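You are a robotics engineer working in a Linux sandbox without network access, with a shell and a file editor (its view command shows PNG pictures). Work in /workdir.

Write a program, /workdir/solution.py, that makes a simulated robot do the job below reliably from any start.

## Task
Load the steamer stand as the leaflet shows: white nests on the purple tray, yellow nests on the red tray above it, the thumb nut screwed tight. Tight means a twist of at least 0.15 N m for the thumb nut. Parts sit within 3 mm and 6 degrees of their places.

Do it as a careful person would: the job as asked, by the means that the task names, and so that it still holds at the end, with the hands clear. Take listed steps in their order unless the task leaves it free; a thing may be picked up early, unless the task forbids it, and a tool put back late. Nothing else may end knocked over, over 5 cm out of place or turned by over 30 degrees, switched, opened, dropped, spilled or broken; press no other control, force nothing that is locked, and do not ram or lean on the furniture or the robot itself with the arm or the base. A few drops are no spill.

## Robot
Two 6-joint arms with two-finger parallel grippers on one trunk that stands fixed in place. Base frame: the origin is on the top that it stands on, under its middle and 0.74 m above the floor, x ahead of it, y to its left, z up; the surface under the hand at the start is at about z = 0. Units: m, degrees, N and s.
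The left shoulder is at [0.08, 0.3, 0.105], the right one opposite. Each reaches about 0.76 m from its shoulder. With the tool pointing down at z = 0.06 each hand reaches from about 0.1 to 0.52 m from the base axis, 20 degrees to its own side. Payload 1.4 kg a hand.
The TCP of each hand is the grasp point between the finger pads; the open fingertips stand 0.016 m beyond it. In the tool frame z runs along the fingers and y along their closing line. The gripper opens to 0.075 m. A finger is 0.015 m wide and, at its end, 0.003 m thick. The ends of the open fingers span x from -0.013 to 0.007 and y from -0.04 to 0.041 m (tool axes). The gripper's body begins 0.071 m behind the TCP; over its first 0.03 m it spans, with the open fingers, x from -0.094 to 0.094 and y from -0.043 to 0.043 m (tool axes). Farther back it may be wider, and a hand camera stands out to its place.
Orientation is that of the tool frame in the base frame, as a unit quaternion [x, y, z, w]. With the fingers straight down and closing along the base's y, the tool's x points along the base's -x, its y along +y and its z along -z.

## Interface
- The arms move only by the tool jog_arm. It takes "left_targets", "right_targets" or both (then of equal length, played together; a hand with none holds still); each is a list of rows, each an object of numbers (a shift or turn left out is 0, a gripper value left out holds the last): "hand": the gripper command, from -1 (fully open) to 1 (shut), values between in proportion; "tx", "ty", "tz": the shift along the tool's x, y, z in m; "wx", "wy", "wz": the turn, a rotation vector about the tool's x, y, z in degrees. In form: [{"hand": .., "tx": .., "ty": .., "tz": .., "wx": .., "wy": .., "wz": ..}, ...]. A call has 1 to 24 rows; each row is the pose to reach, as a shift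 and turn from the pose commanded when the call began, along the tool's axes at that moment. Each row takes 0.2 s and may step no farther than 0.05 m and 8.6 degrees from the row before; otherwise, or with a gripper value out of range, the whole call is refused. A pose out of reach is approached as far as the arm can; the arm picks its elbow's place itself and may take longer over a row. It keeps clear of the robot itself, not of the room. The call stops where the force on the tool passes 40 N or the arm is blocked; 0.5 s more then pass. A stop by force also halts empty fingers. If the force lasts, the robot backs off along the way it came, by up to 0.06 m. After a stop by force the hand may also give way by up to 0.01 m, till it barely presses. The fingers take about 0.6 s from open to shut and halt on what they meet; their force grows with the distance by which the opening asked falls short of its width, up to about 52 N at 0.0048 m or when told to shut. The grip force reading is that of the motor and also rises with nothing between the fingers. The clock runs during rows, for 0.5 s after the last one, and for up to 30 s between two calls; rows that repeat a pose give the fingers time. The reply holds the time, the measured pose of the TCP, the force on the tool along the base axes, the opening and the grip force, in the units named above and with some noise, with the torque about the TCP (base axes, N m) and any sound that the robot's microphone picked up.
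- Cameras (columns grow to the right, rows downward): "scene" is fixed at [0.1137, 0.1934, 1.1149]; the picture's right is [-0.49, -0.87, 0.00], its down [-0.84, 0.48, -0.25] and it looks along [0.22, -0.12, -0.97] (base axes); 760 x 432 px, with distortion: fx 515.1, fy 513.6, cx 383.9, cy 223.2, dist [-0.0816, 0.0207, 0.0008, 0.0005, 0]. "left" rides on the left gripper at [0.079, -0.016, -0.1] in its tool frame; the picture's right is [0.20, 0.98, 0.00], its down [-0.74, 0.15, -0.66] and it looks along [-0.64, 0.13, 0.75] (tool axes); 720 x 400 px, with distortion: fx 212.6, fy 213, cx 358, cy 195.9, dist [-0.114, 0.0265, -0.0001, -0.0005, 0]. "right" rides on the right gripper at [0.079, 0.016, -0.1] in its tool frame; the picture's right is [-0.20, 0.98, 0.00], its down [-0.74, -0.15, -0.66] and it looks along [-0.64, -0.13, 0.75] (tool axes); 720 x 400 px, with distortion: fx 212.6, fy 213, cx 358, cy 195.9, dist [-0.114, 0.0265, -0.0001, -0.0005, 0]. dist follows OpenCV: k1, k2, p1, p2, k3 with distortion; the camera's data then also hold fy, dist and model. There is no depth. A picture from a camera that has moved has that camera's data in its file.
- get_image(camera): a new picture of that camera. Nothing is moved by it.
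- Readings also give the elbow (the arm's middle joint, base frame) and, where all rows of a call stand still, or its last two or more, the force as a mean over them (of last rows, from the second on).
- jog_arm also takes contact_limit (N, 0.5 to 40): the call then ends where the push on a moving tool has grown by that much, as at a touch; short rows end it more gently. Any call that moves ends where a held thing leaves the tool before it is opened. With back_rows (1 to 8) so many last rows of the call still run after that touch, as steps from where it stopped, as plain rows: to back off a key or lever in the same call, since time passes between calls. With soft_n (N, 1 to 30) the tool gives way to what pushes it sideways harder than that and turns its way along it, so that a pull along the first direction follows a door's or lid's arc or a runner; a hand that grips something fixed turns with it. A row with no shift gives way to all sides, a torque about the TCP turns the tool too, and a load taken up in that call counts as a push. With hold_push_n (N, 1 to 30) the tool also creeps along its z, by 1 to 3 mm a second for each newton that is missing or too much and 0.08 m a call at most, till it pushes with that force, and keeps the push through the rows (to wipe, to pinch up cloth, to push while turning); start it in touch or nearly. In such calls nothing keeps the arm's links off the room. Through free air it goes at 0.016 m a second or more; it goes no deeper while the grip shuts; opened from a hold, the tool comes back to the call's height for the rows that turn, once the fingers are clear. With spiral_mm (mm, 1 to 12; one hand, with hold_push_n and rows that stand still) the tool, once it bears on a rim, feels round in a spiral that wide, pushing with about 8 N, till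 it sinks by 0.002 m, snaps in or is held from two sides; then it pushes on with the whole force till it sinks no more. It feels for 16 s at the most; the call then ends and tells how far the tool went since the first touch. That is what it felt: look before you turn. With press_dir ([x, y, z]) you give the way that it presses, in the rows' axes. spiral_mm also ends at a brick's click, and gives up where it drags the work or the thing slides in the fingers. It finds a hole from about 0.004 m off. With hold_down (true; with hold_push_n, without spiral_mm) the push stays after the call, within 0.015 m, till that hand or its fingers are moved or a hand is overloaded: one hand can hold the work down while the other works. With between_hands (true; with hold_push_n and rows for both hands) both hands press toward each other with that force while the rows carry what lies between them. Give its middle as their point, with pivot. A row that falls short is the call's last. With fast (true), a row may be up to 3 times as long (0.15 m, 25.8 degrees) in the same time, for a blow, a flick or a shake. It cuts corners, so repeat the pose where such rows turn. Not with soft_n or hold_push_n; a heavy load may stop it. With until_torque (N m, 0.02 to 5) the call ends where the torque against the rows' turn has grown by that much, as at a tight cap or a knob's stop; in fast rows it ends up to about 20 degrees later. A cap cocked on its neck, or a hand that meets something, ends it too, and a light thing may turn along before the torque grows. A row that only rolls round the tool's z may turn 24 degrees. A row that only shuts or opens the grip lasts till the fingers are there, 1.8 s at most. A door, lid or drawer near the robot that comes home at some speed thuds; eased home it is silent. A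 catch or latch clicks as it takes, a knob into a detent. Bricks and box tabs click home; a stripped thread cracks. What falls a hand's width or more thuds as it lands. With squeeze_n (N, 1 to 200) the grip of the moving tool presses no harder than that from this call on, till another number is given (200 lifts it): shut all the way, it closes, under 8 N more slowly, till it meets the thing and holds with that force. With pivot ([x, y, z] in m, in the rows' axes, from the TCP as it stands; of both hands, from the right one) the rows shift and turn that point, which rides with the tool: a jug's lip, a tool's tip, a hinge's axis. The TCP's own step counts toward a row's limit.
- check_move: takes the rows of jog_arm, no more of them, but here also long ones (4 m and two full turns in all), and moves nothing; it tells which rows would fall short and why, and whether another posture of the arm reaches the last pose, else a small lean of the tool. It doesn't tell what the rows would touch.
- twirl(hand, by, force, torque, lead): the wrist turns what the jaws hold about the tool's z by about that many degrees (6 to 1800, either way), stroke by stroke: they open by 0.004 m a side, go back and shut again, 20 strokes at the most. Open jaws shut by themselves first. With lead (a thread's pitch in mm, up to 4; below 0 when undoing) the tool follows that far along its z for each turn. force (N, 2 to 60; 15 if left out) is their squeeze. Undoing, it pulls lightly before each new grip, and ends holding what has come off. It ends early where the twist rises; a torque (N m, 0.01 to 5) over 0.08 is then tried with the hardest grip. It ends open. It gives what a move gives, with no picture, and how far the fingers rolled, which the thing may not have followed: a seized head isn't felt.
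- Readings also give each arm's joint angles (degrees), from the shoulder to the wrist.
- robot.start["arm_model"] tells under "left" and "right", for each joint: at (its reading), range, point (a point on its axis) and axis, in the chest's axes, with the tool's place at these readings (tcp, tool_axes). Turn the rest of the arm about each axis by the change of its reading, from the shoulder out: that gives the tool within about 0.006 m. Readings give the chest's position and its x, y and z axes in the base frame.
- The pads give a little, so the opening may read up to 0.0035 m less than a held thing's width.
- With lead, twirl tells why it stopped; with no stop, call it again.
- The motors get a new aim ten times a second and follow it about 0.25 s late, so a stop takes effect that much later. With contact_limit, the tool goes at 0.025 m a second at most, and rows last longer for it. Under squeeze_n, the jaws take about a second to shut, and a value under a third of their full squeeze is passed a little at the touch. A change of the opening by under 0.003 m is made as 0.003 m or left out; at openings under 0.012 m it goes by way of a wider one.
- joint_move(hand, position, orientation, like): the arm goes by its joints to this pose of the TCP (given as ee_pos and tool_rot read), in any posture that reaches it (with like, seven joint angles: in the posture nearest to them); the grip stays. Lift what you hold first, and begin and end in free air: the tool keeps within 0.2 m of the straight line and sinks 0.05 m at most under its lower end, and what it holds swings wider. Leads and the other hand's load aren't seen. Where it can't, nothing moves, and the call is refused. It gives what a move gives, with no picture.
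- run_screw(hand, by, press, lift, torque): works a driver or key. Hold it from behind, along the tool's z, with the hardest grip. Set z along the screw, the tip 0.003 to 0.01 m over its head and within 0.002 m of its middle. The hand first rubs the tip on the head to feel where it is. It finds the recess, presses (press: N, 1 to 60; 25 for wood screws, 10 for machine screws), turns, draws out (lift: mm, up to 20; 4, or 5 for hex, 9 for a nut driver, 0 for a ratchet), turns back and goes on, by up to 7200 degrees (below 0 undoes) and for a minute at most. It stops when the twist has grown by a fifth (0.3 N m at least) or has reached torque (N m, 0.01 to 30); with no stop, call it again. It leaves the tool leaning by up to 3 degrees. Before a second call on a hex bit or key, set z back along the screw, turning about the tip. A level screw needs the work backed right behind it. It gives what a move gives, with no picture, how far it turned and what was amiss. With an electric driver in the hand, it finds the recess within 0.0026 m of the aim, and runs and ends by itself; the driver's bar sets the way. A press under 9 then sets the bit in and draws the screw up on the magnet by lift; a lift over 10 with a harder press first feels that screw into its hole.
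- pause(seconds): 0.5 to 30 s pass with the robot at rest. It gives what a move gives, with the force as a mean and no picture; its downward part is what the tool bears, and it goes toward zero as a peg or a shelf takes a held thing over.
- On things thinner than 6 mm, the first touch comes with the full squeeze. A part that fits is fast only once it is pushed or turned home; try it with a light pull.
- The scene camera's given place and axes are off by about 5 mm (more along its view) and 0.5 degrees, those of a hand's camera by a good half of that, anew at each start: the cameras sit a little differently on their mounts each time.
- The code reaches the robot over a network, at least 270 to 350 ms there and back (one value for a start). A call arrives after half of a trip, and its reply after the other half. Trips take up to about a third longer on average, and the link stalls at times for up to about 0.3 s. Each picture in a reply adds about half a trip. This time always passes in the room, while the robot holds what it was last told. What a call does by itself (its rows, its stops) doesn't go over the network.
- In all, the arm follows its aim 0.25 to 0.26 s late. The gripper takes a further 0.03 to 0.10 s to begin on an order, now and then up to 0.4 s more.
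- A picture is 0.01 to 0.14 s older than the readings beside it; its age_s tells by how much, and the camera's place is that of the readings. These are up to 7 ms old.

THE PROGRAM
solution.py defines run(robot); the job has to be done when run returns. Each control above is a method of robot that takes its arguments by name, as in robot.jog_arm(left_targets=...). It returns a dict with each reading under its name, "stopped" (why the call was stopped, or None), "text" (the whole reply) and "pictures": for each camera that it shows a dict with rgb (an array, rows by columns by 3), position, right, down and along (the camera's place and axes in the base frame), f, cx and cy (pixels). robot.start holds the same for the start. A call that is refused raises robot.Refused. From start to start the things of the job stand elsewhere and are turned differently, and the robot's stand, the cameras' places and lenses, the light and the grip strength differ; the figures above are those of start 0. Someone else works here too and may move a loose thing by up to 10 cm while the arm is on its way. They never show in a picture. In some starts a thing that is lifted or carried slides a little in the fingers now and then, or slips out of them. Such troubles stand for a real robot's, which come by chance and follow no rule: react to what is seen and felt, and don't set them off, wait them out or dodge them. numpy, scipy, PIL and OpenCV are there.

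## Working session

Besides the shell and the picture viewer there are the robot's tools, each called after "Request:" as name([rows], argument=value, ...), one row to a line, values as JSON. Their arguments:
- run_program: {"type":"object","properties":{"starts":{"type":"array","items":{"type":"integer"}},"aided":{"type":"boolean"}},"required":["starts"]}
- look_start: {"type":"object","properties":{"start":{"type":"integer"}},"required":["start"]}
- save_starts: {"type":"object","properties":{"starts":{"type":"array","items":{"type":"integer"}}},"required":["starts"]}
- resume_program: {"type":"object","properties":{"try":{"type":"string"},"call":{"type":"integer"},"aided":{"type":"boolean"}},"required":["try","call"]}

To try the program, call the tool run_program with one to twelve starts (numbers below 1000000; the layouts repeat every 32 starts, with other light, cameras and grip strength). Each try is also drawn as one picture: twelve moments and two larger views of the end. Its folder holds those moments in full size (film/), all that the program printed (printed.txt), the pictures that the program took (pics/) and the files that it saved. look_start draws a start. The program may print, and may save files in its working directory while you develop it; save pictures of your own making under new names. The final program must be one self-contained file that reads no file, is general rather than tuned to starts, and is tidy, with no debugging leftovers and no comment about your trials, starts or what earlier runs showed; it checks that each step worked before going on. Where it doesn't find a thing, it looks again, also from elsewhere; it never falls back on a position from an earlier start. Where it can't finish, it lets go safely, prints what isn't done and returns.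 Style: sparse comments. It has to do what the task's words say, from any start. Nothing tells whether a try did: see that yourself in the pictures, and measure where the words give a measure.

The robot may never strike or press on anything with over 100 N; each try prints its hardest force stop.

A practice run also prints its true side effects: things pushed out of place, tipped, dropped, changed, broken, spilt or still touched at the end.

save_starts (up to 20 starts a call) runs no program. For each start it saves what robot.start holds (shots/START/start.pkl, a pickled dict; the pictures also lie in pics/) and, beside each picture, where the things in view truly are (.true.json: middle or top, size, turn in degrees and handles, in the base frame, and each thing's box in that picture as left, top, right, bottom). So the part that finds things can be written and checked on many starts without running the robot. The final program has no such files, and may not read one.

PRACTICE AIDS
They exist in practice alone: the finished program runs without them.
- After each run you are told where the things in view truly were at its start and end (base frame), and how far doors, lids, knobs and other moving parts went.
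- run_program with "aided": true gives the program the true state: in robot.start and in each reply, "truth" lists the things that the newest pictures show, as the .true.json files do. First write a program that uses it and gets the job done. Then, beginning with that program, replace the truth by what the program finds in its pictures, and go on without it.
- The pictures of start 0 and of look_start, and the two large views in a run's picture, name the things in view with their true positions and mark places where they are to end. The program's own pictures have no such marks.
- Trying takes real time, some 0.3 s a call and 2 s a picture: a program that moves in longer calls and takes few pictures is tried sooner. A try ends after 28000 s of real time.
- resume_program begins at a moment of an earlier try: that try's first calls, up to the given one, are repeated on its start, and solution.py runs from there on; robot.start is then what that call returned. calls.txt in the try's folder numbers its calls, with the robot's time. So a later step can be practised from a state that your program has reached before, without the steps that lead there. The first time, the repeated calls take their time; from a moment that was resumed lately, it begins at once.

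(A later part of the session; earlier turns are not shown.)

```bash
cd /workdir && cat src/e_room.py src/f_eyes.py
```

```text
# ---------------------------------------------------------------- clearance and routes

RADII = {'purple': TRAY_R, 'red': TRAY_R, 'stand': DISC_R, 'white': NEST_R, 'yellow': NEST_R, 'nut': NUT_R}
SHAPES = {'stand': [(DISC_R, DISC_Z), (.0085, .128), (STUD_R, STUD_Z)], 'nut': [(NUT_R, NUT_H)],
          **dict.fromkeys(('purple', 'red'), [(TRAY_R, RIM_Z), (HUB_R, TRAY_H)]),
          **dict.fromkeys(('white', 'yellow'), [(NEST_R, NEST_H)])}
LEAFLET_HALF, LEAFLET_DEPTH = .21, .2
MAP_X, MAP_Y, MAP_STEP = np.arange(-.2, .95, .005), np.arange(-1, 1, .005), .005


class Part:
    """`stray` says that it may not stand flat. One that is known to have tipped over has a `lean` within its frame."""

    def __init__(self, kind, pose):
        self.kind, self.pose, self.home, self.mark = kind, pose, pose[:3, 3], None
        self.radius, self.is_tray = RADII[kind], kind in ('purple', 'red')
        self.seat, self.held, self.square, self.last_seen = None, None, 0., -np.inf
        self.stray, self.lean = False, 0

    @property
    def shape(self):
        return (self.kind, self.lean) if self.lean else self.kind

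    @property
    def place(self):
        return self.pose[:3, 3]

    def cylinders(self):
        x, y, z = self.place
        return [(x, y, radius, z, z + height) for radius, height in SHAPES[self.kind]]

    def spheres(self, held):
        """Spheres round the part when it has the pose `held` in the tool frame."""
        r = .007 if self.is_tray else .009
        count = int(self.radius * 500) + 4
        centres = (self.radius - r) * polar(np.arange(count) * 2 * np.pi / count) + r * UP
        if self.is_tray:
            centres = np.vstack([centres, centres[::3] * [.55, .55, 1]])
        return np.c_[apply(held, centres), np.full(len(centres), r)]


def signed_distance(mask):
    inside, outside = (cv2.distanceTransform(m.astype(np.uint8), cv2.DIST_L2, 3).clip(0, 200) for m in (mask, ~mask))
    return (outside - inside) * MAP_STEP


def looked_up(field, points):
    rows = np.clip((points[..., 0] - MAP_X[0]) / MAP_STEP + .5, 0, len(MAP_X) - 1).astype(int)
    columns = np.clip((points[..., 1] - MAP_Y[0]) / MAP_STEP + .5, 0, len(MAP_Y) - 1).astype(int)
    return field[rows, columns]


def leaflet_feet(paper):
    """Poses of the middles of the long, straight edges at which table gives way to paper."""
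    depths, sides = np.arange(.3, .75, MAP_STEP), np.arange(-1, 1, MAP_STEP)

    def steps(yaw):
        turned = looked_up(paper, apply(upright(np.zeros(3), yaw), vec(depths[:, None], sides, 0)))
        strips = cv2.blur(turned, (int(2 * LEAFLET_HALF / MAP_STEP), 3), borderType=cv2.BORDER_CONSTANT)
        return strips[4:] - strips[:-4]

    yaw = max(np.arange(-60, 60) * DEG, key=lambda yaw: steps(yaw).max())
    score, feet = steps(yaw), []
    while score.max() > .35:
        i, j = np.unravel_index(score.argmax(), score.shape)
        feet.append(upright(np.zeros(3), yaw) @ motion([depths[i + 2], sides[j], 0]))
        score[:, np.abs(sides - sides[j]) < 1.6 * LEAFLET_HALF] = 0
    return feet


class Room:
    """What the arms must keep clear of."""

    def __init__(self, arms):
        self.arms, self.parts = arms, []
        self.clutter, self.leaflets = np.ones((len(MAP_X), len(MAP_Y)), np.float32), []

    def chart(self, views):
        """Note what is neither table nor part: standing leaflets, and clutter of unknown height."""
        def measure(rgb):
            red, green, blue = np.moveaxis(blur(rgb, .7) + 2, -1, 0)
            odd = np.hypot((green / red - .85) / .15, (blue / red - .63) / .18) + (red < 45)
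            return odd.clip(0, 1), ((blue / red - .7) / .12).clip(0, 1) * ((blue - 70) / 50).clip(0, 1)

        covers = [(x, y, r + .02, 0, top) for part in self.parts for x, y, r, _, top in part.cylinders()]
        odd, paper, valid = fused(views, vec(MAP_X[:, None], MAP_Y, 0), measure, covers)
        odd = cv2.morphologyEx((valid & (odd > .55)).astype(np.uint8), cv2.MORPH_OPEN, np.ones((3, 3)))
        self.clutter = signed_distance(cv2.morphologyEx(odd, cv2.MORPH_CLOSE, np.ones((11, 11))) > 0)
        self.leaflets = leaflet_feet(paper * valid)

    def obstacles(self, arm, without=(), alone=False):
        """Cylinders round everything, less the flat bodies of `without`, and the other arm if `alone`."""
        other = self.arms['left' if arm.name == 'right' else 'right']
        found = [c for part in self.parts if part is not arm.load for c in part.cylinders()[part in without:]]
        found += [(0, 0, .05, 0, 2), (*other.base[:2], .06, 0, .16)]
        if alone:
            return found
        centres, radii = other.spheres(other.q)
        big = radii > .02
        found += [(x, y, r + .015, z - r - .015, z + r + .015) for (x, y, z), r in zip(centres[big], radii[big])]
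        x, y, z = other.tool()[:3, 3]
        return found + [(x, y, .07, z - .04, z + .08)]

    def leaflet_gap(self, points):
        """The gap to the leaflets, which lean back, and to the wall at their backs."""
        gap = np.ones(points.shape[:-1])
        for pose in self.leaflets:
            depth, along, height = np.moveaxis(apply(inverse(pose), points), -1, 0)
            outside = vec(.33 * height - .94 * depth, np.abs(along) - LEAFLET_HALF - .005, height - .27)
            gap = np.minimum(gap, norm(outside.clip(0)) + outside.max(-1).clip(None, 0))
            gap = np.minimum(gap, LEAFLET_DEPTH - depth + .1 * (np.abs(along) - .4).clip(0))
        return gap

    def clearance(self, arm, q, width=None, load=None, without=(), table=0., alone=False):
        """Least gap (m) at each posture; the gap to the table counts as wider by `table`."""
        centres, radii = arm.spheres(q, width, load)
        height = centres[..., 2]
        gap = (height - radii + table).min(-1)
        low, high = centres.min(-2) - .1, centres.max(-2) + .1
        for cylinder in self.obstacles(arm, without, alone):
            x, y, radius, bottom, top = cylinder
            near = (low < [x + radius, y + radius, top]).all(-1) & (high > [x - radius, y - radius, bottom]).all(-1)
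            if near.any():
                gap[near] = np.minimum(gap[near], gap_to(centres[near], radii, cylinder).min(-1))
        gap = np.minimum(gap, (self.leaflet_gap(centres) - radii).min(-1))
        clutter = np.maximum(looked_up(self.clutter, centres), height - .11) - radii
        gap = np.minimum(gap, clutter[..., :-7].min(-1).clip(.009))
        # The arm refuses to come near itself going by its readings, and must not truly touch itself either.
        near = norm(centres[..., :-15, :2] - arm.base[:2]).min(-1) < .2
        if near.any():
            read = arm.own_gap(q[near], arm.hand(width)) - .005
            true = arm.own_gap(q[near], arm.hand(width, load), arm.errors) + .005
            gap[near] = np.minimum(gap[near], np.minimum(read, true))
        return gap

    def route(self, arm, goal, width):
        """Closely spaced joint values from the arm's posture to `goal` and the clearance along them, or None."""
        part = arm.load
        load = None if part is None else part.spheres(part.held)
        ends = np.array([arm.q, goal])
        nodes = np.vstack([ends, self.waypoints(arm, ends)])

        def judge(Q):
            gap = self.clearance(arm, Q, width, load, table=-.02 if part is None else 0)
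            T = arm.tool(Q)
            strain = 1 + ((.035 - gap).clip(0) / .009) ** 2
            if part is not None:
                strain += (lean_of(T @ part.held) / (8 * DEG)) ** 2 + 8 * T[:, 2, 3]
            return gap, strain

        gaps, strains = judge(nodes)
        least = min(.006, gaps[:2].min() - .002)
        keep = (gaps > max(least, .008)) | (np.arange(len(nodes)) < 2)
        nodes, strains = nodes[keep], strains[keep]
        span = (np.abs(nodes[:, None] - nodes) * [.4, .4, .3, .25, .2, .1]).max(-1)
        costs = span * np.minimum(strains[:, None], strains) + .03
        legs = {}
        for _ in range(250):
            stops = cheapest(costs)
            fresh = [leg for leg in zip(stops, stops[1:]) if leg not in legs]
            if not fresh:
                break
            for a, b in fresh:
                Q = np.linspace(nodes[a], nodes[b], 3 + int(span[a, b] / .006))
                gap, strain = judge(Q)
                legs[a, b], legs[b, a] = (Q, gap), (Q[::-1], gap[::-1])
                costs[a, b] = costs[b, a] = span[a, b] * strain.mean() + .03 if gap.min() > least else np.inf
        else:
            stops = cheapest(np.where([[(a, b) in legs for b in range(len(nodes))] for a in range(len(nodes))], costs, np.inf))
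        if not stops:
            return None
        path, gap = (np.concatenate([legs[leg][i][:-1] for leg in zip(stops, stops[1:])]) for i in (0, 1))
        gap[np.cumsum([0] + [len(legs[leg][1]) - 1 for leg in zip(stops, stops[1:-1])])] *= .4
        return np.vstack([path, goal]), np.r_[gap, 0]

    def waypoints(self, arm, ends):
        """Postures above, behind and between the two ends of a route."""
        T = arm.tool(ends)
        headings = heading_of(T)
        tilts = np.arctan2((T[:, :3, 2] * polar(headings)).sum(1), -T[:, 2, 2])
        out = T[:, :3, 3] * [1, 1, 0] - arm.base
        bearings = bearing_of(out)
        rolls = wrap(headings - bearings)
        end, lift, back, more = grid([0, 1], [.03, .07, .13], [0, .07], [0, 15 * DEG])
        above = tool_pose(T[end, :3, 3] + lift[:, None] * UP - back[:, None] * unit(out[end]), headings[end], tilts[end] + more)
        share, reach, height, aside = np.random.default_rng(0).uniform([-.2, .16, .07, -.25], [1.2, .5, .27, .25], (150, 4)).T
        bearing, part = np.interp(share, [0, 1], bearings) + aside, share.clip(0, 1)
        tilt = np.interp(part, [0, 1], tilts)
        tilt = np.maximum(tilt, (height - .15) * 3 + (reach - .3).clip(0) * 1.8) if arm.load is None or not arm.load.is_tray else tilt
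        between = tool_pose(arm.base + reach[:, None] * polar(bearing) + height[:, None] * UP,
                            bearing + np.interp(part, [0, 1], rolls) * (np.arange(150) % 3 > 0), tilt)
        q, reached = arm.solve(np.vstack([above, between]))
        return q[reached][:90]


def cheapest(costs):
    """The cheapest chain of nodes from the first to the second, or an empty list."""
    total, before = costs[0].copy(), np.zeros(len(costs), int)
    total[0] = 0
    for _ in range(5):
        through = total[:, None] + costs
        better = through.min(0) < total
        before, total = np.where(better, through.argmin(0), before), np.minimum(through.min(0), total)
    stops = [1] if np.isfinite(total[1]) else []
    while stops and stops[0] != 0:
        stops.insert(0, int(before[stops[0]]))
    return stops


# ---------------------------------------------------------------- finding things

WANTED = {'stand': 1, 'purple': 1, 'red': 1, 'white': 4, 'yellow': 4, 'nut': 1}
TABLE_MIDDLE = np.array([.3, 0, 0])
LARGE = ('stand', 'purple', 'red')
LEAST_SCORES = {'stand': .45, 'purple': .25, 'red': .25}
# Bearings and rolls of the raised hand at which its camera sees all of its side of the table.
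LOOKOUTS = np.array([(75, 100), (30, 100), (-25, 100), (-55, -80), (-10, -80), (35, -80)]) * DEG


class Cell:
    """The robot with what it knows of the table: looking, measuring and getting about."""

    def __init__(self, robot):
        self.robot = robot
        self.arms = {name: Arm(robot, name) for name in ('left', 'right')}
        self.survey = Survey(self.arms.values())
        self.room = Room(self.arms)
        self.parts, self.stack, self.span = self.room.parts, [], [-.3, .3]
        self.false_alarms, self.mishaps, self.fallen = [], [], set()
        self.dice, self.looks = np.random.default_rng(0), 0

    def all_of(self, kind):
        return [part for part in self.parts if part.kind == kind]

    def loose(self, kind):
        return [part for part in self.all_of(kind) if part.seat is None]

    def top(self):
        """The uppermost tray on the stand, or the bare stand."""
        return (self.all_of('stand') + [part for part in self.stack if part.is_tray])[-1]

    def update(self):
        """Let all parts follow the survey, the stack that they lie on, or the hand that holds them."""
        for part in self.parts:
            if part.mark is not None:
                part.pose = part.mark.pose
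        for tray in reversed([part for part in self.stack if part.is_tray]):
            tray.seat.base.pose = tray.pose @ inverse(tray.seat.offset)
        for part in self.stack:
            part.pose = part.seat.pose
        for arm in self.arms.values():
            if arm.load is not None:
                arm.load.held = arm.lens() @ arm.hold
                arm.load.pose = arm.tool() @ arm.load.held

    def other(self, arm):
        return self.arms['left' if arm.name == 'right' else 'right']

    def look(self, arm):
        picture = self.robot.get_image(camera=arm.name)['pictures'][arm.name]
        arm.q = arm.solve(camera_pose(picture) @ inverse(arm.mount), arm.q, False, -DEG)[0]
        view = View(arm, picture)
        self.looks += 1
        self.update()
        for each in self.arms.values():
            centres, radii = each.spheres(each.q)
            view.cover(centres, radii + (.001 if each is arm else .012))
            view.cover(each.base + vec(0, np.linspace(-.08, .08, 5), 0), [.05] * 5)
        view.cover(vec(0, 0, np.linspace(0, .3, 9)), [.05] * 9)
        return view

    def look_from(self, arm, q):
        self.travel(arm, q, WIDE_OPEN)
        arm.rest()
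        return self.look(arm)

    def look_round(self):
        """Pictures of the whole table, from high up."""
        views = []
        for arm in self.arms.values():
            self.park(self.other(arm))
            postures = [self.raised_posture(arm, *lookout) for lookout in arm.side * LOOKOUTS]
            gaps = self.room.clearance(arm, np.array(postures), WIDE_OPEN)
            mine = [self.look_from(arm, q) for q, gap in zip(postures, gaps) if gap > min(.02, .9 * gaps.max())]
            change = wood_gains(mine)
            arm.gains *= change
            for view in mine:
                view.rgb *= change
            views += mine
        return views

    def covers(self, part):
        """Cylinders that may hide the edges of this part."""
        found = [(x, y, radius + .002, bottom, top + .001) for other in self.parts if other is not part
                 for x, y, radius, bottom, top in other.cylinders() if top > part.place[2] + FLOOR_Z + .003]
        if part.is_tray or part.kind == 'stand':
            x, y, radius, bottom, top = part.cylinders()[1]
            found.append((x, y, radius + .002, bottom, top))
        return found

    def match(self, view, part, guess, spans):
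        """A good fit of the part's outline, starting from `guess`, or None."""
        doubt = self.survey.doubt(view, guess) + part.stray * np.array([0, 0, .003, .07, .07, 0])
        spread = np.r_[.015, .015, 2 * doubt[2] + .001, 2 * doubt[3:5] + .5 * DEG, .1 if part.is_tray or part.lean else .001]
        before, part.pose = part.pose, guess
        fit = view.fit(part.shape, guess, spread, spans, self.covers(part))
        if part.is_tray and part.seat and fit.sought < 50:
            fit = view.fit('laden', guess, spread, spans, self.covers(part))
        part.pose = before
        miss = twist(inverse(guess) @ view.pose @ fit.pose)
        sound = fit.good(.62 if part.kind == 'nut' else .55, 35 if part.is_tray else 27)
        note('match', view.arm.name, part.kind, fit.found, fit.sought, miss[:3] * 1000, miss[3:] / DEG, sound)  #D
        return fit if sound and (np.abs(miss) < 3 * spread + [0, 0, .001, 2 * DEG, 2 * DEG, 0]).all() else None

    def guesses(self, view, part, reach, level):
        """Rough poses for a part that may have been moved, the nearest first."""
        rivals = [other.place for other in self.all_of(part.kind) if other is not part and other.held is None]
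        poses = [pose for score, pose in spot([view], part.kind, part.place, reach, level) if score > .3]
        poses = sorted(poses, key=lambda pose: norm(pose[:3, 3] - part.place))[:4]
        for pose in poses + [part.pose] * (part.radius <= NEST_R):
            turn = wrap(yaw_of(pose) - yaw_of(part.pose), np.pi / 2) if part.is_tray else 0
            guess = upright(pose[:3, 3], yaw_of(part.pose) + turn)
            if part.radius <= NEST_R:
                guess = view.snap(part.shape, guess)
            if all(norm((guess[:3, 3] - rival)[:2]) > part.radius for rival in rivals):
                yield guess

    def measure(self, view, part, reach=.14):
        """Find the part in the view, near where it was. Gives how far off it was, or None."""
        level = part.seat.height if part.seat else part.place[2] * part.stray
        fit = self.match(view, part, part.pose, (4, 3, 2, 2)) if part.seat or part.mark or part.stray else None
        for guess in [] if fit else self.guesses(view, part, reach, level):
            fit = self.match(view, part, guess, (6, 4, 3, 2, 2))
            if fit:
                break
        if fit is None:
            return None
        seen, part.last_seen = view.pose @ fit.pose, self.looks
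        off = norm((seen - part.pose)[:2, 3])
        if part.stray:
            part.pose, part.stray = seen, seen[2, 3] > .003 or lean_of(seen) > (3 if part.is_tray else 8) * DEG
            level = 0.
        if not part.stray:
            slack = part.mark and .003 + 3 * norm(self.survey.doubt(view, seen, part.mark)[:2])
            if part.mark is None or norm((seen - part.mark.pose)[:2, 3]) > slack * max(1, norm(fit.pose[:3, 3]) / .25):
                part.mark = Mark(seen, level)
            self.survey.add(view, part.mark, fit)
        self.update()
        note('measured', view.arm.name, part.kind, 'off %.1f' % (off * 1000), 'from %.2f' % norm(fit.pose[:3, 3]), 'mark', part.mark and self.survey.marks.index(part.mark), against_truth(self, part))  #D
        return off

    def missing(self, kinds=WANTED):
        return [kind for kind in kinds if len(self.all_of(kind)) < WANTED[kind]]

    def is_free(self, part):
        """Whether a part can lie there: within reach, and clear of the others unless one has fallen."""
        others = [other for other in self.parts if other.kind == part.kind or not part.place[2]
                  and (other.seat or not {part.kind, other.kind} & self.fallen)]
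        apart = all(norm((part.place - other.place)[:2]) > other.radius + part.radius - .012 for other in others)
        reach = min(norm(part.place - arm.base) for arm in self.arms.values())
        return apart and .06 < reach < .7 and part.place[0] > .03 and self.room.leaflet_gap(part.place) > 0

    def worth(self, kind, score, place):
        """A find counts for less where a closer look has failed, and far from the stand, where other work lies."""
        failed = sum(kind == k and norm(place - p) < .03 for k, p in self.false_alarms)
        far = max([norm(place - stand.place) - (.3 if kind == 'nut' else .45) for stand in self.all_of('stand')] + [0])
        return score - .2 * failed - min(.4, 1.5 * far)

    def scan(self, views, kinds=WANTED, former=()):
        """Add the likeliest finds in these views for the missing parts, which may still be at their former places."""
        for kind in self.missing(kinds):
            covers = [cylinder for part in self.parts for cylinder in part.cylinders()]
            spots = spot(views, kind, TABLE_MIDDLE, .8, 0., covers)
            if self.stack and kind in self.fallen & {'white', 'yellow'}:
                spots += spot(views, kind, self.top().place, TRAY_R, self.top().place[2] + .007)
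            finds = [(self.worth(kind, score, pose[:3, 3]), Part(kind, pose)) for score, pose in spots]
            finds += [(LEAST_SCORES.get(kind, .5) + .01, part) for part in former if part.kind == kind]
            for score, part in sorted(finds, key=lambda find: -find[0]):
                score > .33 and note('find', kind, '%.2f' % score, self.is_free(part), against_truth(self, part))  #D
                if score > LEAST_SCORES.get(kind, .35) and self.missing([kind]) and self.is_free(part):
                    part.stray = kind in self.fallen and all(norm(part.place - other.place) > .02 for other in former)
                    self.parts.append(part)

    def measure_large(self, views):
        """Measure the stand and the trays in all views, the nearest first. Gives those that none showed."""
        large = [part for part in self.parts if part.kind in LARGE and not part.stray
                 and not any(tray.is_tray and tray.seat.base is part for tray in self.stack)]
        sights = sorted(itertools.product(views, large), key=lambda sight: (
            not sight[1].is_tray, norm(sight[1].place - sight[0].pose[:3, 3])))
        seen = []
        for view, part in sights:
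            if self.in_sight(view, part, .55) and self.measure(view, part) is not None:
                seen.append(part)
                for each in views:
                    each.pose = each.arm.eye(each.q)
        return [part for part in large if part not in seen]

    def take_stock(self):
        """Find everything anew that is not on the stand."""
        views = self.look_round()
        former = [part for part in self.parts if not (part.seat or part.stray or part.lean or part.kind in LARGE)]
        self.parts[:] = [part for part in self.parts if part not in former]
        self.scan(views, LARGE)
        gone = [part for part in self.measure_large(views) if not part.seat]
        if gone:
            self.parts[:] = [part for part in self.parts if part not in gone]
            self.scan(views, LARGE, gone)
        self.room.chart(views)
        self.scan(views, WANTED, former)
        self.room.chart(views)
        sides = [part.place[1] + way * part.radius for part in self.parts for way in (-1, 1)] + self.span
        self.span = [min(sides), max(sides)]

    def search(self, kinds):
        """Look for what is missing of these kinds, from high up and then from closer by."""
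        if self.missing(kinds):
            self.take_stock()
        for arm in self.arms.values():
            for bearing, reach in itertools.product((-45, 0, 45, -85), (.42, .2)):
                if not self.missing(kinds):
                    return
                self.park(self.other(arm))
                q = self.viewpoints(arm, arm.base + reach * polar(arm.side * bearing * DEG), .25, .35)
                if len(q):
                    self.scan([self.look_from(arm, q[np.abs(q - arm.q).max(1).argmin()])], kinds)
        if self.missing(kinds):
            self.false_alarms.clear()
            raise Trouble(f'the {NAMES[self.missing(kinds)[0]]} is not to be found')

    def travel(self, arm, goal, width=None, short=0.):
        """Go to a posture by a clear way, or stop `short` of it."""
        if arm.adrift:
            arm.find_aim()
        if norm(goal - arm.q) > .5 * DEG:
            self.update()
            route = self.room.route(arm, goal, max(width or 0, arm.width))
            if route is None:
                self.mishaps.append((arm, goal))
                raise OutOfReach(f'there is no clear way for the {arm.name} arm')
            path, gap = route
            note('travel', arm.name, len(path), 'gap %.1f' % (gap[1:-1].min() * 1000))  #D
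            places = arm.read_pose(path)[:, :3, 3]
            count = np.flatnonzero(np.r_[True, norm(places - places[-1]) >= short])[-1]
            if count > 2:
                arm.follow(path[:count], np.clip(.02 + 5 * gap[:count], .04, .19), width)

    def raised_posture(self, arm, bearing, roll=0.):
        pose = tool_pose(arm.base + .26 * polar(bearing) + .27 * UP, bearing, 30 * DEG)
        return arm.solve(pose @ upright(np.zeros(3), roll))[0]

    def park(self, arm):
        q = self.raised_posture(arm, arm.side * 95 * DEG)
        if np.abs(q - arm.q).max() > 4 * DEG:
            self.travel(arm, q, WIDE_OPEN)

    def rise(self):
        """Take both hands straight up from where they start."""
        for arm in self.arms.values():
            arm.find_aim()
            place = arm.tool()[:3, 3]
            out = unit(place * [1, 1, 0] - arm.base)
            arm.glide(tool_pose(place * [1, 1, 0] + .02 * out + .25 * UP, bearing_of(out), 28 * DEG), .12, WIDE_OPEN)
            arm.follow(np.linspace(arm.q, self.raised_posture(arm, arm.side * 95 * DEG), 60), .22)

    def viewpoints(self, arm, target, near=.17, far=.27, count=400):
        """Clear postures from which the hand camera has the target in free sight."""
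        bearing = bearing_of(target - arm.base)
        turn, tilt, roll, down, aside, distance = self.dice.uniform(
            [-1, -.1, -.6, .15, -.3, near], [1, .8, .6, .5, .3, far], (count, 6)).T
        T = tool_pose(np.zeros(3), bearing + turn, tilt) @ upright(np.zeros(3), roll)
        sight = apply(arm.mount, unit(vec(aside, -down - .15, 1)) * distance[:, None])
        T[:, :3, 3] = target - (T[:, :3, :3] @ sight[..., None])[..., 0]
        q, reached = arm.solve(T, margin=6 * DEG)
        q = q[reached & (T[:, 2, 3] > .09)]
        if not len(q):
            return q
        gap = self.room.clearance(arm, q, WIDE_OPEN)
        q = q[gap > np.clip(.7 * gap.max(), .015, .03)]
        blockers = [c for c in self.room.obstacles(arm) if norm(target[:2] - c[:2]) > .01 or c[3] > STUD_Z]
        return q[[not hidden(target[None] + .01 * UP, eye, blockers)[0] for eye in arm.eye(q)[:, :3, 3]]] if len(q) else q

    def watch(self, arm, part):
        """Look at a part from low down and afar. Gives how far off it was, or None if there is no such view."""
        for _ in range(4):
            q = self.viewpoints(arm, part.place + .02 * UP, .26, .42)
            if not len(q):
                continue
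            try:
                view = self.look_from(arm, q[(np.abs(q - arm.q).max(1) + 6 * arm.eye(q)[:, 2, 3]).argmin()])
            except OutOfReach:
                continue
            if (off := self.measure(view, part)) is not None:
                return off

    def calibrate(self, arm):
        """Look at the trays from the postures about which least is known, then at the stand, which both arms see."""
        trays, done = self.all_of('purple') + self.all_of('red'), 0
        self.park(self.other(arm))
        for _ in range(12):
            best = None
            for tray in trays:
                q = self.viewpoints(arm, tray.place)
                if len(q):
                    doubt = self.survey.novelty(arm, q, tray.pose) / (1 + .4 * np.abs(q - arm.q).max(1))
                    if best is None or doubt.max() > best[0]:
                        best = doubt.max(), q[doubt.argmax()]
            if best is None:
                break
            view = self.look_from(arm, best[1])
            seen = [self.measure(view, tray) for tray in trays if self.in_sight(view, tray, .36)]
            done += any(off is not None for off in seen)
            if done == 6:
                self.watch(arm, self.top())
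                return
        raise Trouble(f'the {arm.name} camera did not see the trays')

    def in_sight(self, view, part, within):
        return norm(part.place - view.pose[:3, 3]) < within and view.shows(view.pixels(part.place), 40)
```

```bash
cd /workdir && cat src/g_plan.py src/i_nut.py
```

```text
# ---------------------------------------------------------------- choosing grips

PAD = np.array([0, 0, .008])
TILTS, TURNS = np.arange(-30, 51, 5) * DEG, np.arange(36) * 10 * DEG
HOVER = .04
# Height of the pads on each kind of part, its width there, the squeeze (N) and the opening to take it.
GRIPS = {**dict.fromkeys(('purple', 'red'), (.042, 2 * HUB_R, 30, WIDE_OPEN)),
         **dict.fromkeys(('white', 'yellow'), (.0152, 2 * NEST_R, 5, WIDE_OPEN)),
         'nut': (.016, 2 * NUT_R, 25, .054)}


def grip_pose(kind, turn, tilt):
    """The tool's pose in the frame of the part that it holds.

    Fingers that point back toward the arm's foot stay short of the part's middle and use their corners.
    """
    short = np.interp(tilt, [-30 * DEG, -15 * DEG], [.009, 0])[..., None] * polar(turn)
    return tool_pose(GRIPS[kind][0] * UP + short, turn, tilt) @ motion(-PAD)


class Seat:
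    """A place for a part: on another part (`base`), or on the table. It is neared from `lift` above."""

    def __init__(self, base, offset, lift=HOVER):
        self.base, self.offset, self.lift = base, offset, lift
        self.height = offset[2, 3] + (base.seat.height if base and base.seat else 0)

    @property
    def pose(self):
        return self.offset if self.base is None else self.base.pose @ self.offset


class Planner(Cell):
    """Which arm takes which part, how, and to where."""

    def rate(self, arm, T, lift, width, without):
        """Cost of each tool pose and of the way down to it from `lift` above."""
        cost = np.full(T.shape[:-2], np.inf)
        out = T[..., :3, 3] - arm.base
        roll = wrap(heading_of(T) - bearing_of(out))
        use = (np.abs(roll) < 125 * DEG) & (norm(out) < .7)
        if not use.any():
            return cost
        low, reached = arm.solve(T[use])
        high, also = arm.solve(raised(T[use], lift), low)
        use[use] = reached = reached & also
        if not use.any():
            return cost
        Q = np.linspace(low[reached], high[reached], 3)
        gap = self.room.clearance(arm, Q, width, without=without, table=.015, alone=True).min(0)
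        tight = np.where(gap > .002, ((.02 - gap).clip(0) / .008) ** 2, np.inf)
        cramped = (1 - np.minimum(Q - arm.low, arm.high - Q).min((0, 2)) / (12 * DEG)).clip(0) ** 2
        stretched = ((50 * DEG - Q[..., 2].min(0)).clip(0) / (12 * DEG)) ** 2
        fingers = T[use][:, :3, 2]
        slanted = 5 * (1 + fingers[:, 2]) + 6 * (-.18 - (fingers * polar(heading_of(T[use]))).sum(1)).clip(0)
        blind = 3 * self.blind(arm, T[use], without)
        tried = sum(1.5 * np.exp(-(norm(Q[0] - q) / (20 * DEG)) ** 2) for who, q in self.mishaps if who is arm)
        cost[use] = tight + 2 * cramped + stretched + slanted + blind + tried + (roll[use] / (110 * DEG)) ** 2
        return cost

    def blind(self, arm, T, without):
        """At which tool poses something stands between the camera and the fingers."""
        eyes, pads = (T @ arm.lens())[:, :3, 3], (T @ motion(PAD))[:, :3, 3]
        cylinders = np.array(self.room.obstacles(arm, without, alone=True)) + [0, 0, .008, 0, .003]
        return hidden(pads + .033 * unit(eyes - pads), eyes, cylinders)

    def pick_costs(self, arm, part, pose):
        T = pose @ grip_pose(part.kind, TURNS, TILTS[:, None])
        edge_on = (TILTS[:, None] / (5 * DEG) - 6).clip(0) * (part.kind == 'nut')
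        return self.rate(arm, T, HOVER, GRIPS[part.kind][3], [part] + self.under(pose)) + edge_on

    def under(self, pose):
        return [self.top(), self.all_of('stand')[0]] if pose[2, 3] > DISC_Z - .005 else []

    def place_costs(self, arm, kind, seat, grips):
        return self.rate(arm, seat.pose @ grips, seat.lift, GRIPS[kind][1] + .008, self.under(seat.pose))

    def seat_costs(self, arm, kind, seat):
        """For each grip (tilt, turn), the cost of the best way to bring the part to its seat."""
        costs = self.place_costs(arm, kind, seat, grip_pose(kind, TURNS, TILTS[:, None]))
        if kind in ('white', 'yellow') and seat.base:
            # A hand that is tilted far sees its nest edge-on.
            costs += 1.5 * (TILTS[:, None] / (5 * DEG) - 7).clip(0) ** 2
        ways = 4 if kind in ('purple', 'red') and seat.base else len(TURNS)
        return np.tile(costs.reshape(len(TILTS), ways, -1).min(1), ways)

    def table_seats(self, part, between):
        """Free places on the table for this part, those nearest to the point `between` first."""
        x, y = grid(np.arange(.16, .5, .02), np.arange(self.span[0] + part.radius, self.span[1] - part.radius, .02))
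        spots = vec(x, y, 0)
        gap = np.minimum(looked_up(self.room.clutter, spots), self.room.leaflet_gap(spots) - .05)
        for other in self.parts:
            if other is not part:
                gap = np.minimum(gap, norm((spots - other.place)[:, :2]) - other.radius - .015 * (other.kind == 'stand'))
        for arm in self.arms.values():
            gap = np.minimum(gap, norm(spots - arm.base) - .08)
        gap -= part.radius
        cost = np.where(gap > .008, norm(spots - between) + 5 * (.04 - gap).clip(0), np.inf)
        seats = []
        while len(seats) < 12 and np.isfinite(cost.min()):
            seats.append(Seat(None, upright(spots[cost.argmin()])))
            cost[norm(spots - spots[cost.argmin()]) < .05] = np.inf
        return seats

    def stopover(self, part, picks, near, onward, enough):
        """The best place on the table for a part to wait: its whole cost, the seat, and the cost of each grip."""
        best = np.inf, None, None
        for seat in self.table_seats(part, near):
            there = picks + [self.seat_costs(arm, part.kind, seat) for arm in self.arms.values()]
            cost = there.min() + onward(seat.pose)
            if cost < best[0]:
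                best = cost, seat, there
            if best[0] < enough:
                break
        return best

    def move(self, part, seat, costs):
        if not np.isfinite(costs.min()):
            raise Trouble(f'no way to bring the {NAMES[part.kind]} to its place')
        k, tilt, turn = np.unravel_index(costs.argmin(), costs.shape)
        note('chosen', part.kind, list(self.arms)[k], 'tilt %.0f' % (TILTS[tilt] / DEG), 'cost %.1f' % costs.min(), part.place, '->', seat.pose[:3, 3])  #D
        return list(self.arms.values())[k], part, grip_pose(part.kind, TURNS[turn], TILTS[tilt]), seat

    def all_pick_costs(self, part, pose):
        return np.array([self.pick_costs(arm, part, pose) for arm in self.arms.values()])

    def front_of(self, costs):
        """The spot before the arm that has the lowest of these costs."""
        return list(self.arms.values())[costs.min((1, 2)).argmin()].base + [.26, 0, 0]

    def plan(self, kind):
        """The next move as (arm, part, grip, seat). Its seat is on the table if the part must change hands or grip."""
        parts, seats = self.loose(kind), self.seats_for(kind)
        picks = np.array([self.all_pick_costs(part, part.pose) for part in parts])
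        places = np.array([[self.seat_costs(arm, kind, seat) for arm in self.arms.values()] for seat in seats])
        direct = picks[:, None] + places
        relayed = picks.min((1, 2, 3))[:, None] + places.min((1, 2, 3)) + 6
        costs = np.minimum(direct.min((2, 3, 4)), relayed)
        pairs = zip(*linear_sum_assignment(np.minimum(costs, 1e3)))
        i, j = min(pairs, key=lambda pair: costs[pair] - .9 * min(50, places[pair[1]].min()))
        note('plan', kind, np.round(direct.min((2, 3, 4)), 1).tolist(), np.round(relayed, 1).tolist(), i, j)  #D
        if direct[i, j].min() > relayed[i, j]:
            cost, seat, there = self.stopover(
                parts[i], picks[i], (self.front_of(picks[i]) + self.front_of(places[j])) / 2,
                lambda pose: (self.all_pick_costs(parts[i], pose) + places[j]).min(), relayed[i, j])
            if cost + 2 < direct[i, j].min():
                return self.move(parts[i], seat, there)
        return self.move(parts[i], seats[j], direct[i, j])

    def make_room(self):
        """A move for a part that would be hard to get at once the trays are on the stand, or None."""
        stud = Seat(self.all_of('stand')[0], upright((DISC_Z + 2 * TRAY_H) * UP))
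        onto_stud = np.array([self.seat_costs(arm, 'nut', stud) for arm in self.arms.values()])

        def later(part, pose):
            heights = [DISC_Z + .005, DISC_Z + TRAY_H + .005][:1 if part.kind == 'white' else 2]
            self.parts += [Part('red', upright(self.top().place * [1, 1, 0] + height * UP)) for height in heights]
            costs = self.all_pick_costs(part, pose)
            del self.parts[-len(heights):]
            return (costs + onto_stud).min() - onto_stud.min() if part.kind == 'nut' else costs.min()

        for part in self.loose('white') + self.loose('yellow') + self.loose('nut'):
            if norm((part.place - self.top().place)[:2]) < .28 and (stay := later(part, part.pose)) > 3:
                picks = self.all_pick_costs(part, part.pose)
                note('hemmed in', part.kind, part.place, 'now %.1f later %.1f' % (picks.min(), stay))  #D
                if picks.min() + 2 < stay:
                    cost, seat, there = self.stopover(part, picks, self.front_of(picks), lambda pose: later(part, pose), picks.min() + 1)
                    if cost + 1 < stay:
                        return self.move(part, seat, there)

    def righting(self, part):
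        """A move that turns a tipped part as far toward upright as one grip allows."""
        arms, body, opening = list(self.arms.values()), lying(part.kind, part.lean), GRIPS[part.kind][3]
        middle = apply(body, (RIMS[part.kind][-2][1] + RIMS[part.kind][-1][1]) / 2 * UP)
        middle[2] = max(middle[2], .0135)
        turns = TURNS if part.lean == 180 else TURNS[::18]
        grips = tool_pose(middle, turns, TILTS[:, None]) @ motion(-PAD)
        ends = tool_pose(.017 * UP, TURNS, TILTS[:, None]) @ motion(-PAD)
        picks = np.array([self.rate(arm, part.pose @ grips, HOVER, opening, [part]) for arm in arms])
        k = (picks.min(2).clip(0, 10)).sum(1).argmin()
        seats = self.table_seats(part, arms[k].base + [.33, 0, 0])[:6]
        places = np.array([self.rate(arms[k], seat.pose @ ends, HOVER, opening, [part]) for seat in seats]).reshape(-1, *ends.shape[:2])
        leans = lean_of(ends[:, None, None, 0] @ inverse(grips) @ body)
        costs = places.min((0, 2), initial=np.inf)[:, None, None] + picks[k] + self.lean_cost(leans)
        if not np.isfinite(costs.min()):
            raise Trouble(f'no way to set the {NAMES[part.kind]} upright')
        end, tilt, turn = np.unravel_index(costs.argmin(), costs.shape)
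        seat, heading = np.unravel_index(places[:, end].argmin(), places[:, end].shape)
        pose = seats[seat].pose @ resting(part.kind, ends[end, heading] @ inverse(grips[tilt, turn]) @ body)
        note('righting', part.kind, part.lean, arms[k].name, 'tilts', TILTS[[tilt, end]] / DEG, 'to lean %.0f' % (lean_of(pose) / DEG), 'costs', picks[k, tilt, turn], places[seat, end, heading], pose[:3, 3])  #D
        return arms[k], part, grips[tilt, turn], Seat(None, pose)

    def lean_cost(self, leans):
        return .25 * (leans / DEG - 10).clip(0)

    def seats_for(self, kind):
        """The seats of this kind that are still empty."""
        top = self.top()
        if kind in ('white', 'yellow'):
            taken = [part.seat.offset[:3, 3] for part in self.stack if part.kind == kind]
            return [Seat(top, upright(pocket + (FLOOR_Z + .0007) * UP), .035) for pocket in pockets(np.eye(4))
                    if all(norm((pocket - place)[:2]) > .01 for place in taken)]
        seat = Seat(top, upright((TRAY_H if top.is_tray else DISC_Z) * UP, top.square))
        seat.lift = STUD_Z + .012 - seat.height
        return [seat]


# ---------------------------------------------------------------- the thumb nut

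NUT_OPENING = GRIPS['nut'][3]


class Screwer(Handler):
    """The arms cannot point straight down at the stud, so a tilted hand swings round it, stroke by stroke."""

    def seat_nut(self, arm, seat):
        nut, tray = arm.load, seat.base
        turn = self.best_turn(arm, seat)

        def goal(height, aside=np.zeros(3)):
            return motion(aside) @ raised(seat.pose @ turn @ inverse(nut.held), height - seat.height)

        tray.mark = None
        self.check_hold(arm, self.approach(arm, tray, inverse(tray.pose) @ goal(STUD_Z + .018)))
        # From the hand's camera, the held nut looks about a millimetre nearer than it is.
        for aside in SEARCH - .0011 * polar(heading_of(arm.tool())):
            arm.hover(goal(STUD_Z - .001, aside), .008)
            self.check_hold(arm, self.confirm(arm, tray, .005))
            if self.start_on_stud(arm, goal(STUD_Z - .001, aside)):
                break
        else:
            raise Trouble('the thumb nut does not go over the stud')
        arm.glide(goal(THREAD_Z - .002), .02, free=False)
        arm.rest()
        self.let_go(arm, .002)
        seat.offset, nut.seat = raised(seat.offset, THREAD_Z - seat.height), seat
        self.stack.append(nut)
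        self.nut_gap(self.confirm(arm, tray, .005))
        arm.glide(raised(arm.tool(), .02), width=NUT_OPENING)

    def nut_gap(self, view):
        """How far the nut stands above the red tray's hub."""
        nut = self.all_of('nut')[0]
        fit = view.fit('nut', nut.pose, np.array([.0007, .0007, .003, DEG, DEG, .001]), (4, 3, 2, 2))
        if fit.good(.5, 20):
            nut.seat.offset[2, 3] = max(TRAY_H, (inverse(nut.seat.base.pose) @ view.pose @ fit.pose)[2, 3])
            self.update()
        note('gap', fit.found, fit.sought, '%.2f' % (((inverse(nut.seat.base.pose) @ view.pose @ fit.pose)[2, 3] - TRAY_H) * 1000), against_truth(self, nut), against_truth(self, self.top()))  #D
        return nut.seat.offset[2, 3] - TRAY_H

    def nut_grasp(self, heading, tilt):
        return upright(self.all_of('nut')[0].place) @ grip_pose('nut', heading, tilt)

    def best_swing(self):
        """The arm, tilt and first heading that give the longest clockwise stroke, and its angle."""
        nut, options = self.all_of('nut')[0], []
        for arm in self.arms.values():
            headings = bearing_of(nut.place - arm.base) + np.arange(80, -81, -5) * DEG
            tilts = TILTS[TILTS > 17 * DEG]
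            costs = self.rate(arm, self.nut_grasp(headings, tilts[:, None]), .004, NUT_OPENING + .006, [nut, self.top()])
            for tilt, row in zip(tilts, costs):
                fine = row < 1.6 + 5 * (1 - np.cos(tilt))
                for first, last in np.flatnonzero(np.diff(np.r_[0, fine, 0])).reshape(-1, 2):
                    if last - first > 6:
                        options.append((arm, tilt, headings[first], headings[first] - headings[last - 1]))
        if not options:
            raise Trouble('no hand can turn the thumb nut')
        return max(options, key=lambda option: option[3] - option[1])

    def swing(self, arm, start, angle, speed, **options):
        """Turn the tool from the pose `start` round the stud."""
        axis = self.top().place
        turns = upright(axis, np.linspace(0, angle, 3 + int(abs(angle) / (2 * DEG)))) @ motion(-axis)
        path, reached = arm.solve(turns @ start, margin=DEG)
        if not reached.all():
            raise OutOfReach(f'the {arm.name} arm cannot swing round the stud')
        arm.follow(path, speed, **options)

    def stroke(self, arm, tilt, heading, angle, speed, torque):
        """Take the nut from `heading` and turn it. Gives whether the twist rose to `torque`, and the gap before."""
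        nut, here = self.all_of('nut')[0], heading_of(arm.tool())
        self.swing(arm, self.nut_grasp(here, tilt), wrap(heading - here), .22)
        gap = self.nut_gap(self.confirm(arm, self.top(), .006))
        arm.settle(self.nut_grasp(heading, tilt), PAD, (.0015, .002, 2 * DEG), tries=2)
        arm.grip(0, 30)
        if arm.width < 2 * NUT_R - .006:
            self.lose(nut)
            raise Trouble('the thumb nut is not on the stud')
        resisted = False
        try:
            self.swing(arm, raised(arm.tool(), .002 * np.sign(angle)), angle, speed, free=False, until_torque=torque)
        except Resisted:
            resisted = True
        note('stroke', 'width %.1f' % (arm.width * 1000), 'turned %.0f' % (wrap(heading_of(arm.tool()) - heading) / DEG), resisted, arm.reply[arm.name + '_moment'], arm.reply[arm.name + '_ft_force'], against_truth(self, nut))  #D
        arm.grip(NUT_OPENING)
        if arm.adrift:
            arm.find_aim()
        return resisted, gap

    def tighten(self):
        """Run the nut down in quick strokes, then twist it slowly to twice the torque that counts as tight."""
        tray = self.top()
        arm, tilt, heading, angle = self.best_swing()
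        note('swing', arm.name, np.array([tilt, heading, angle]) / DEG)  #D
        middle = heading - angle / 2
        self.approach(arm, tray, inverse(tray.pose) @ raised(self.nut_grasp(middle, tilt), .025), NUT_OPENING)
        arm.glide(self.nut_grasp(middle, tilt))
        for _ in range(int(3600 * DEG / angle)):
            snug, gap = self.stroke(arm, tilt, heading, -angle, .2, .2)
            if snug and gap > .0025:
                print('the thumb nut binds before it is down; turning it back')
                self.stroke(arm, tilt, heading - angle, angle, .2, .4)
            elif snug and self.stroke(arm, tilt, middle + 12 * DEG, -24 * DEG, .042, .3)[0]:
                self.tight = True
                return arm.glide(raised(arm.tool(), .025))
        raise Trouble('the thumb nut does not come tight')
```

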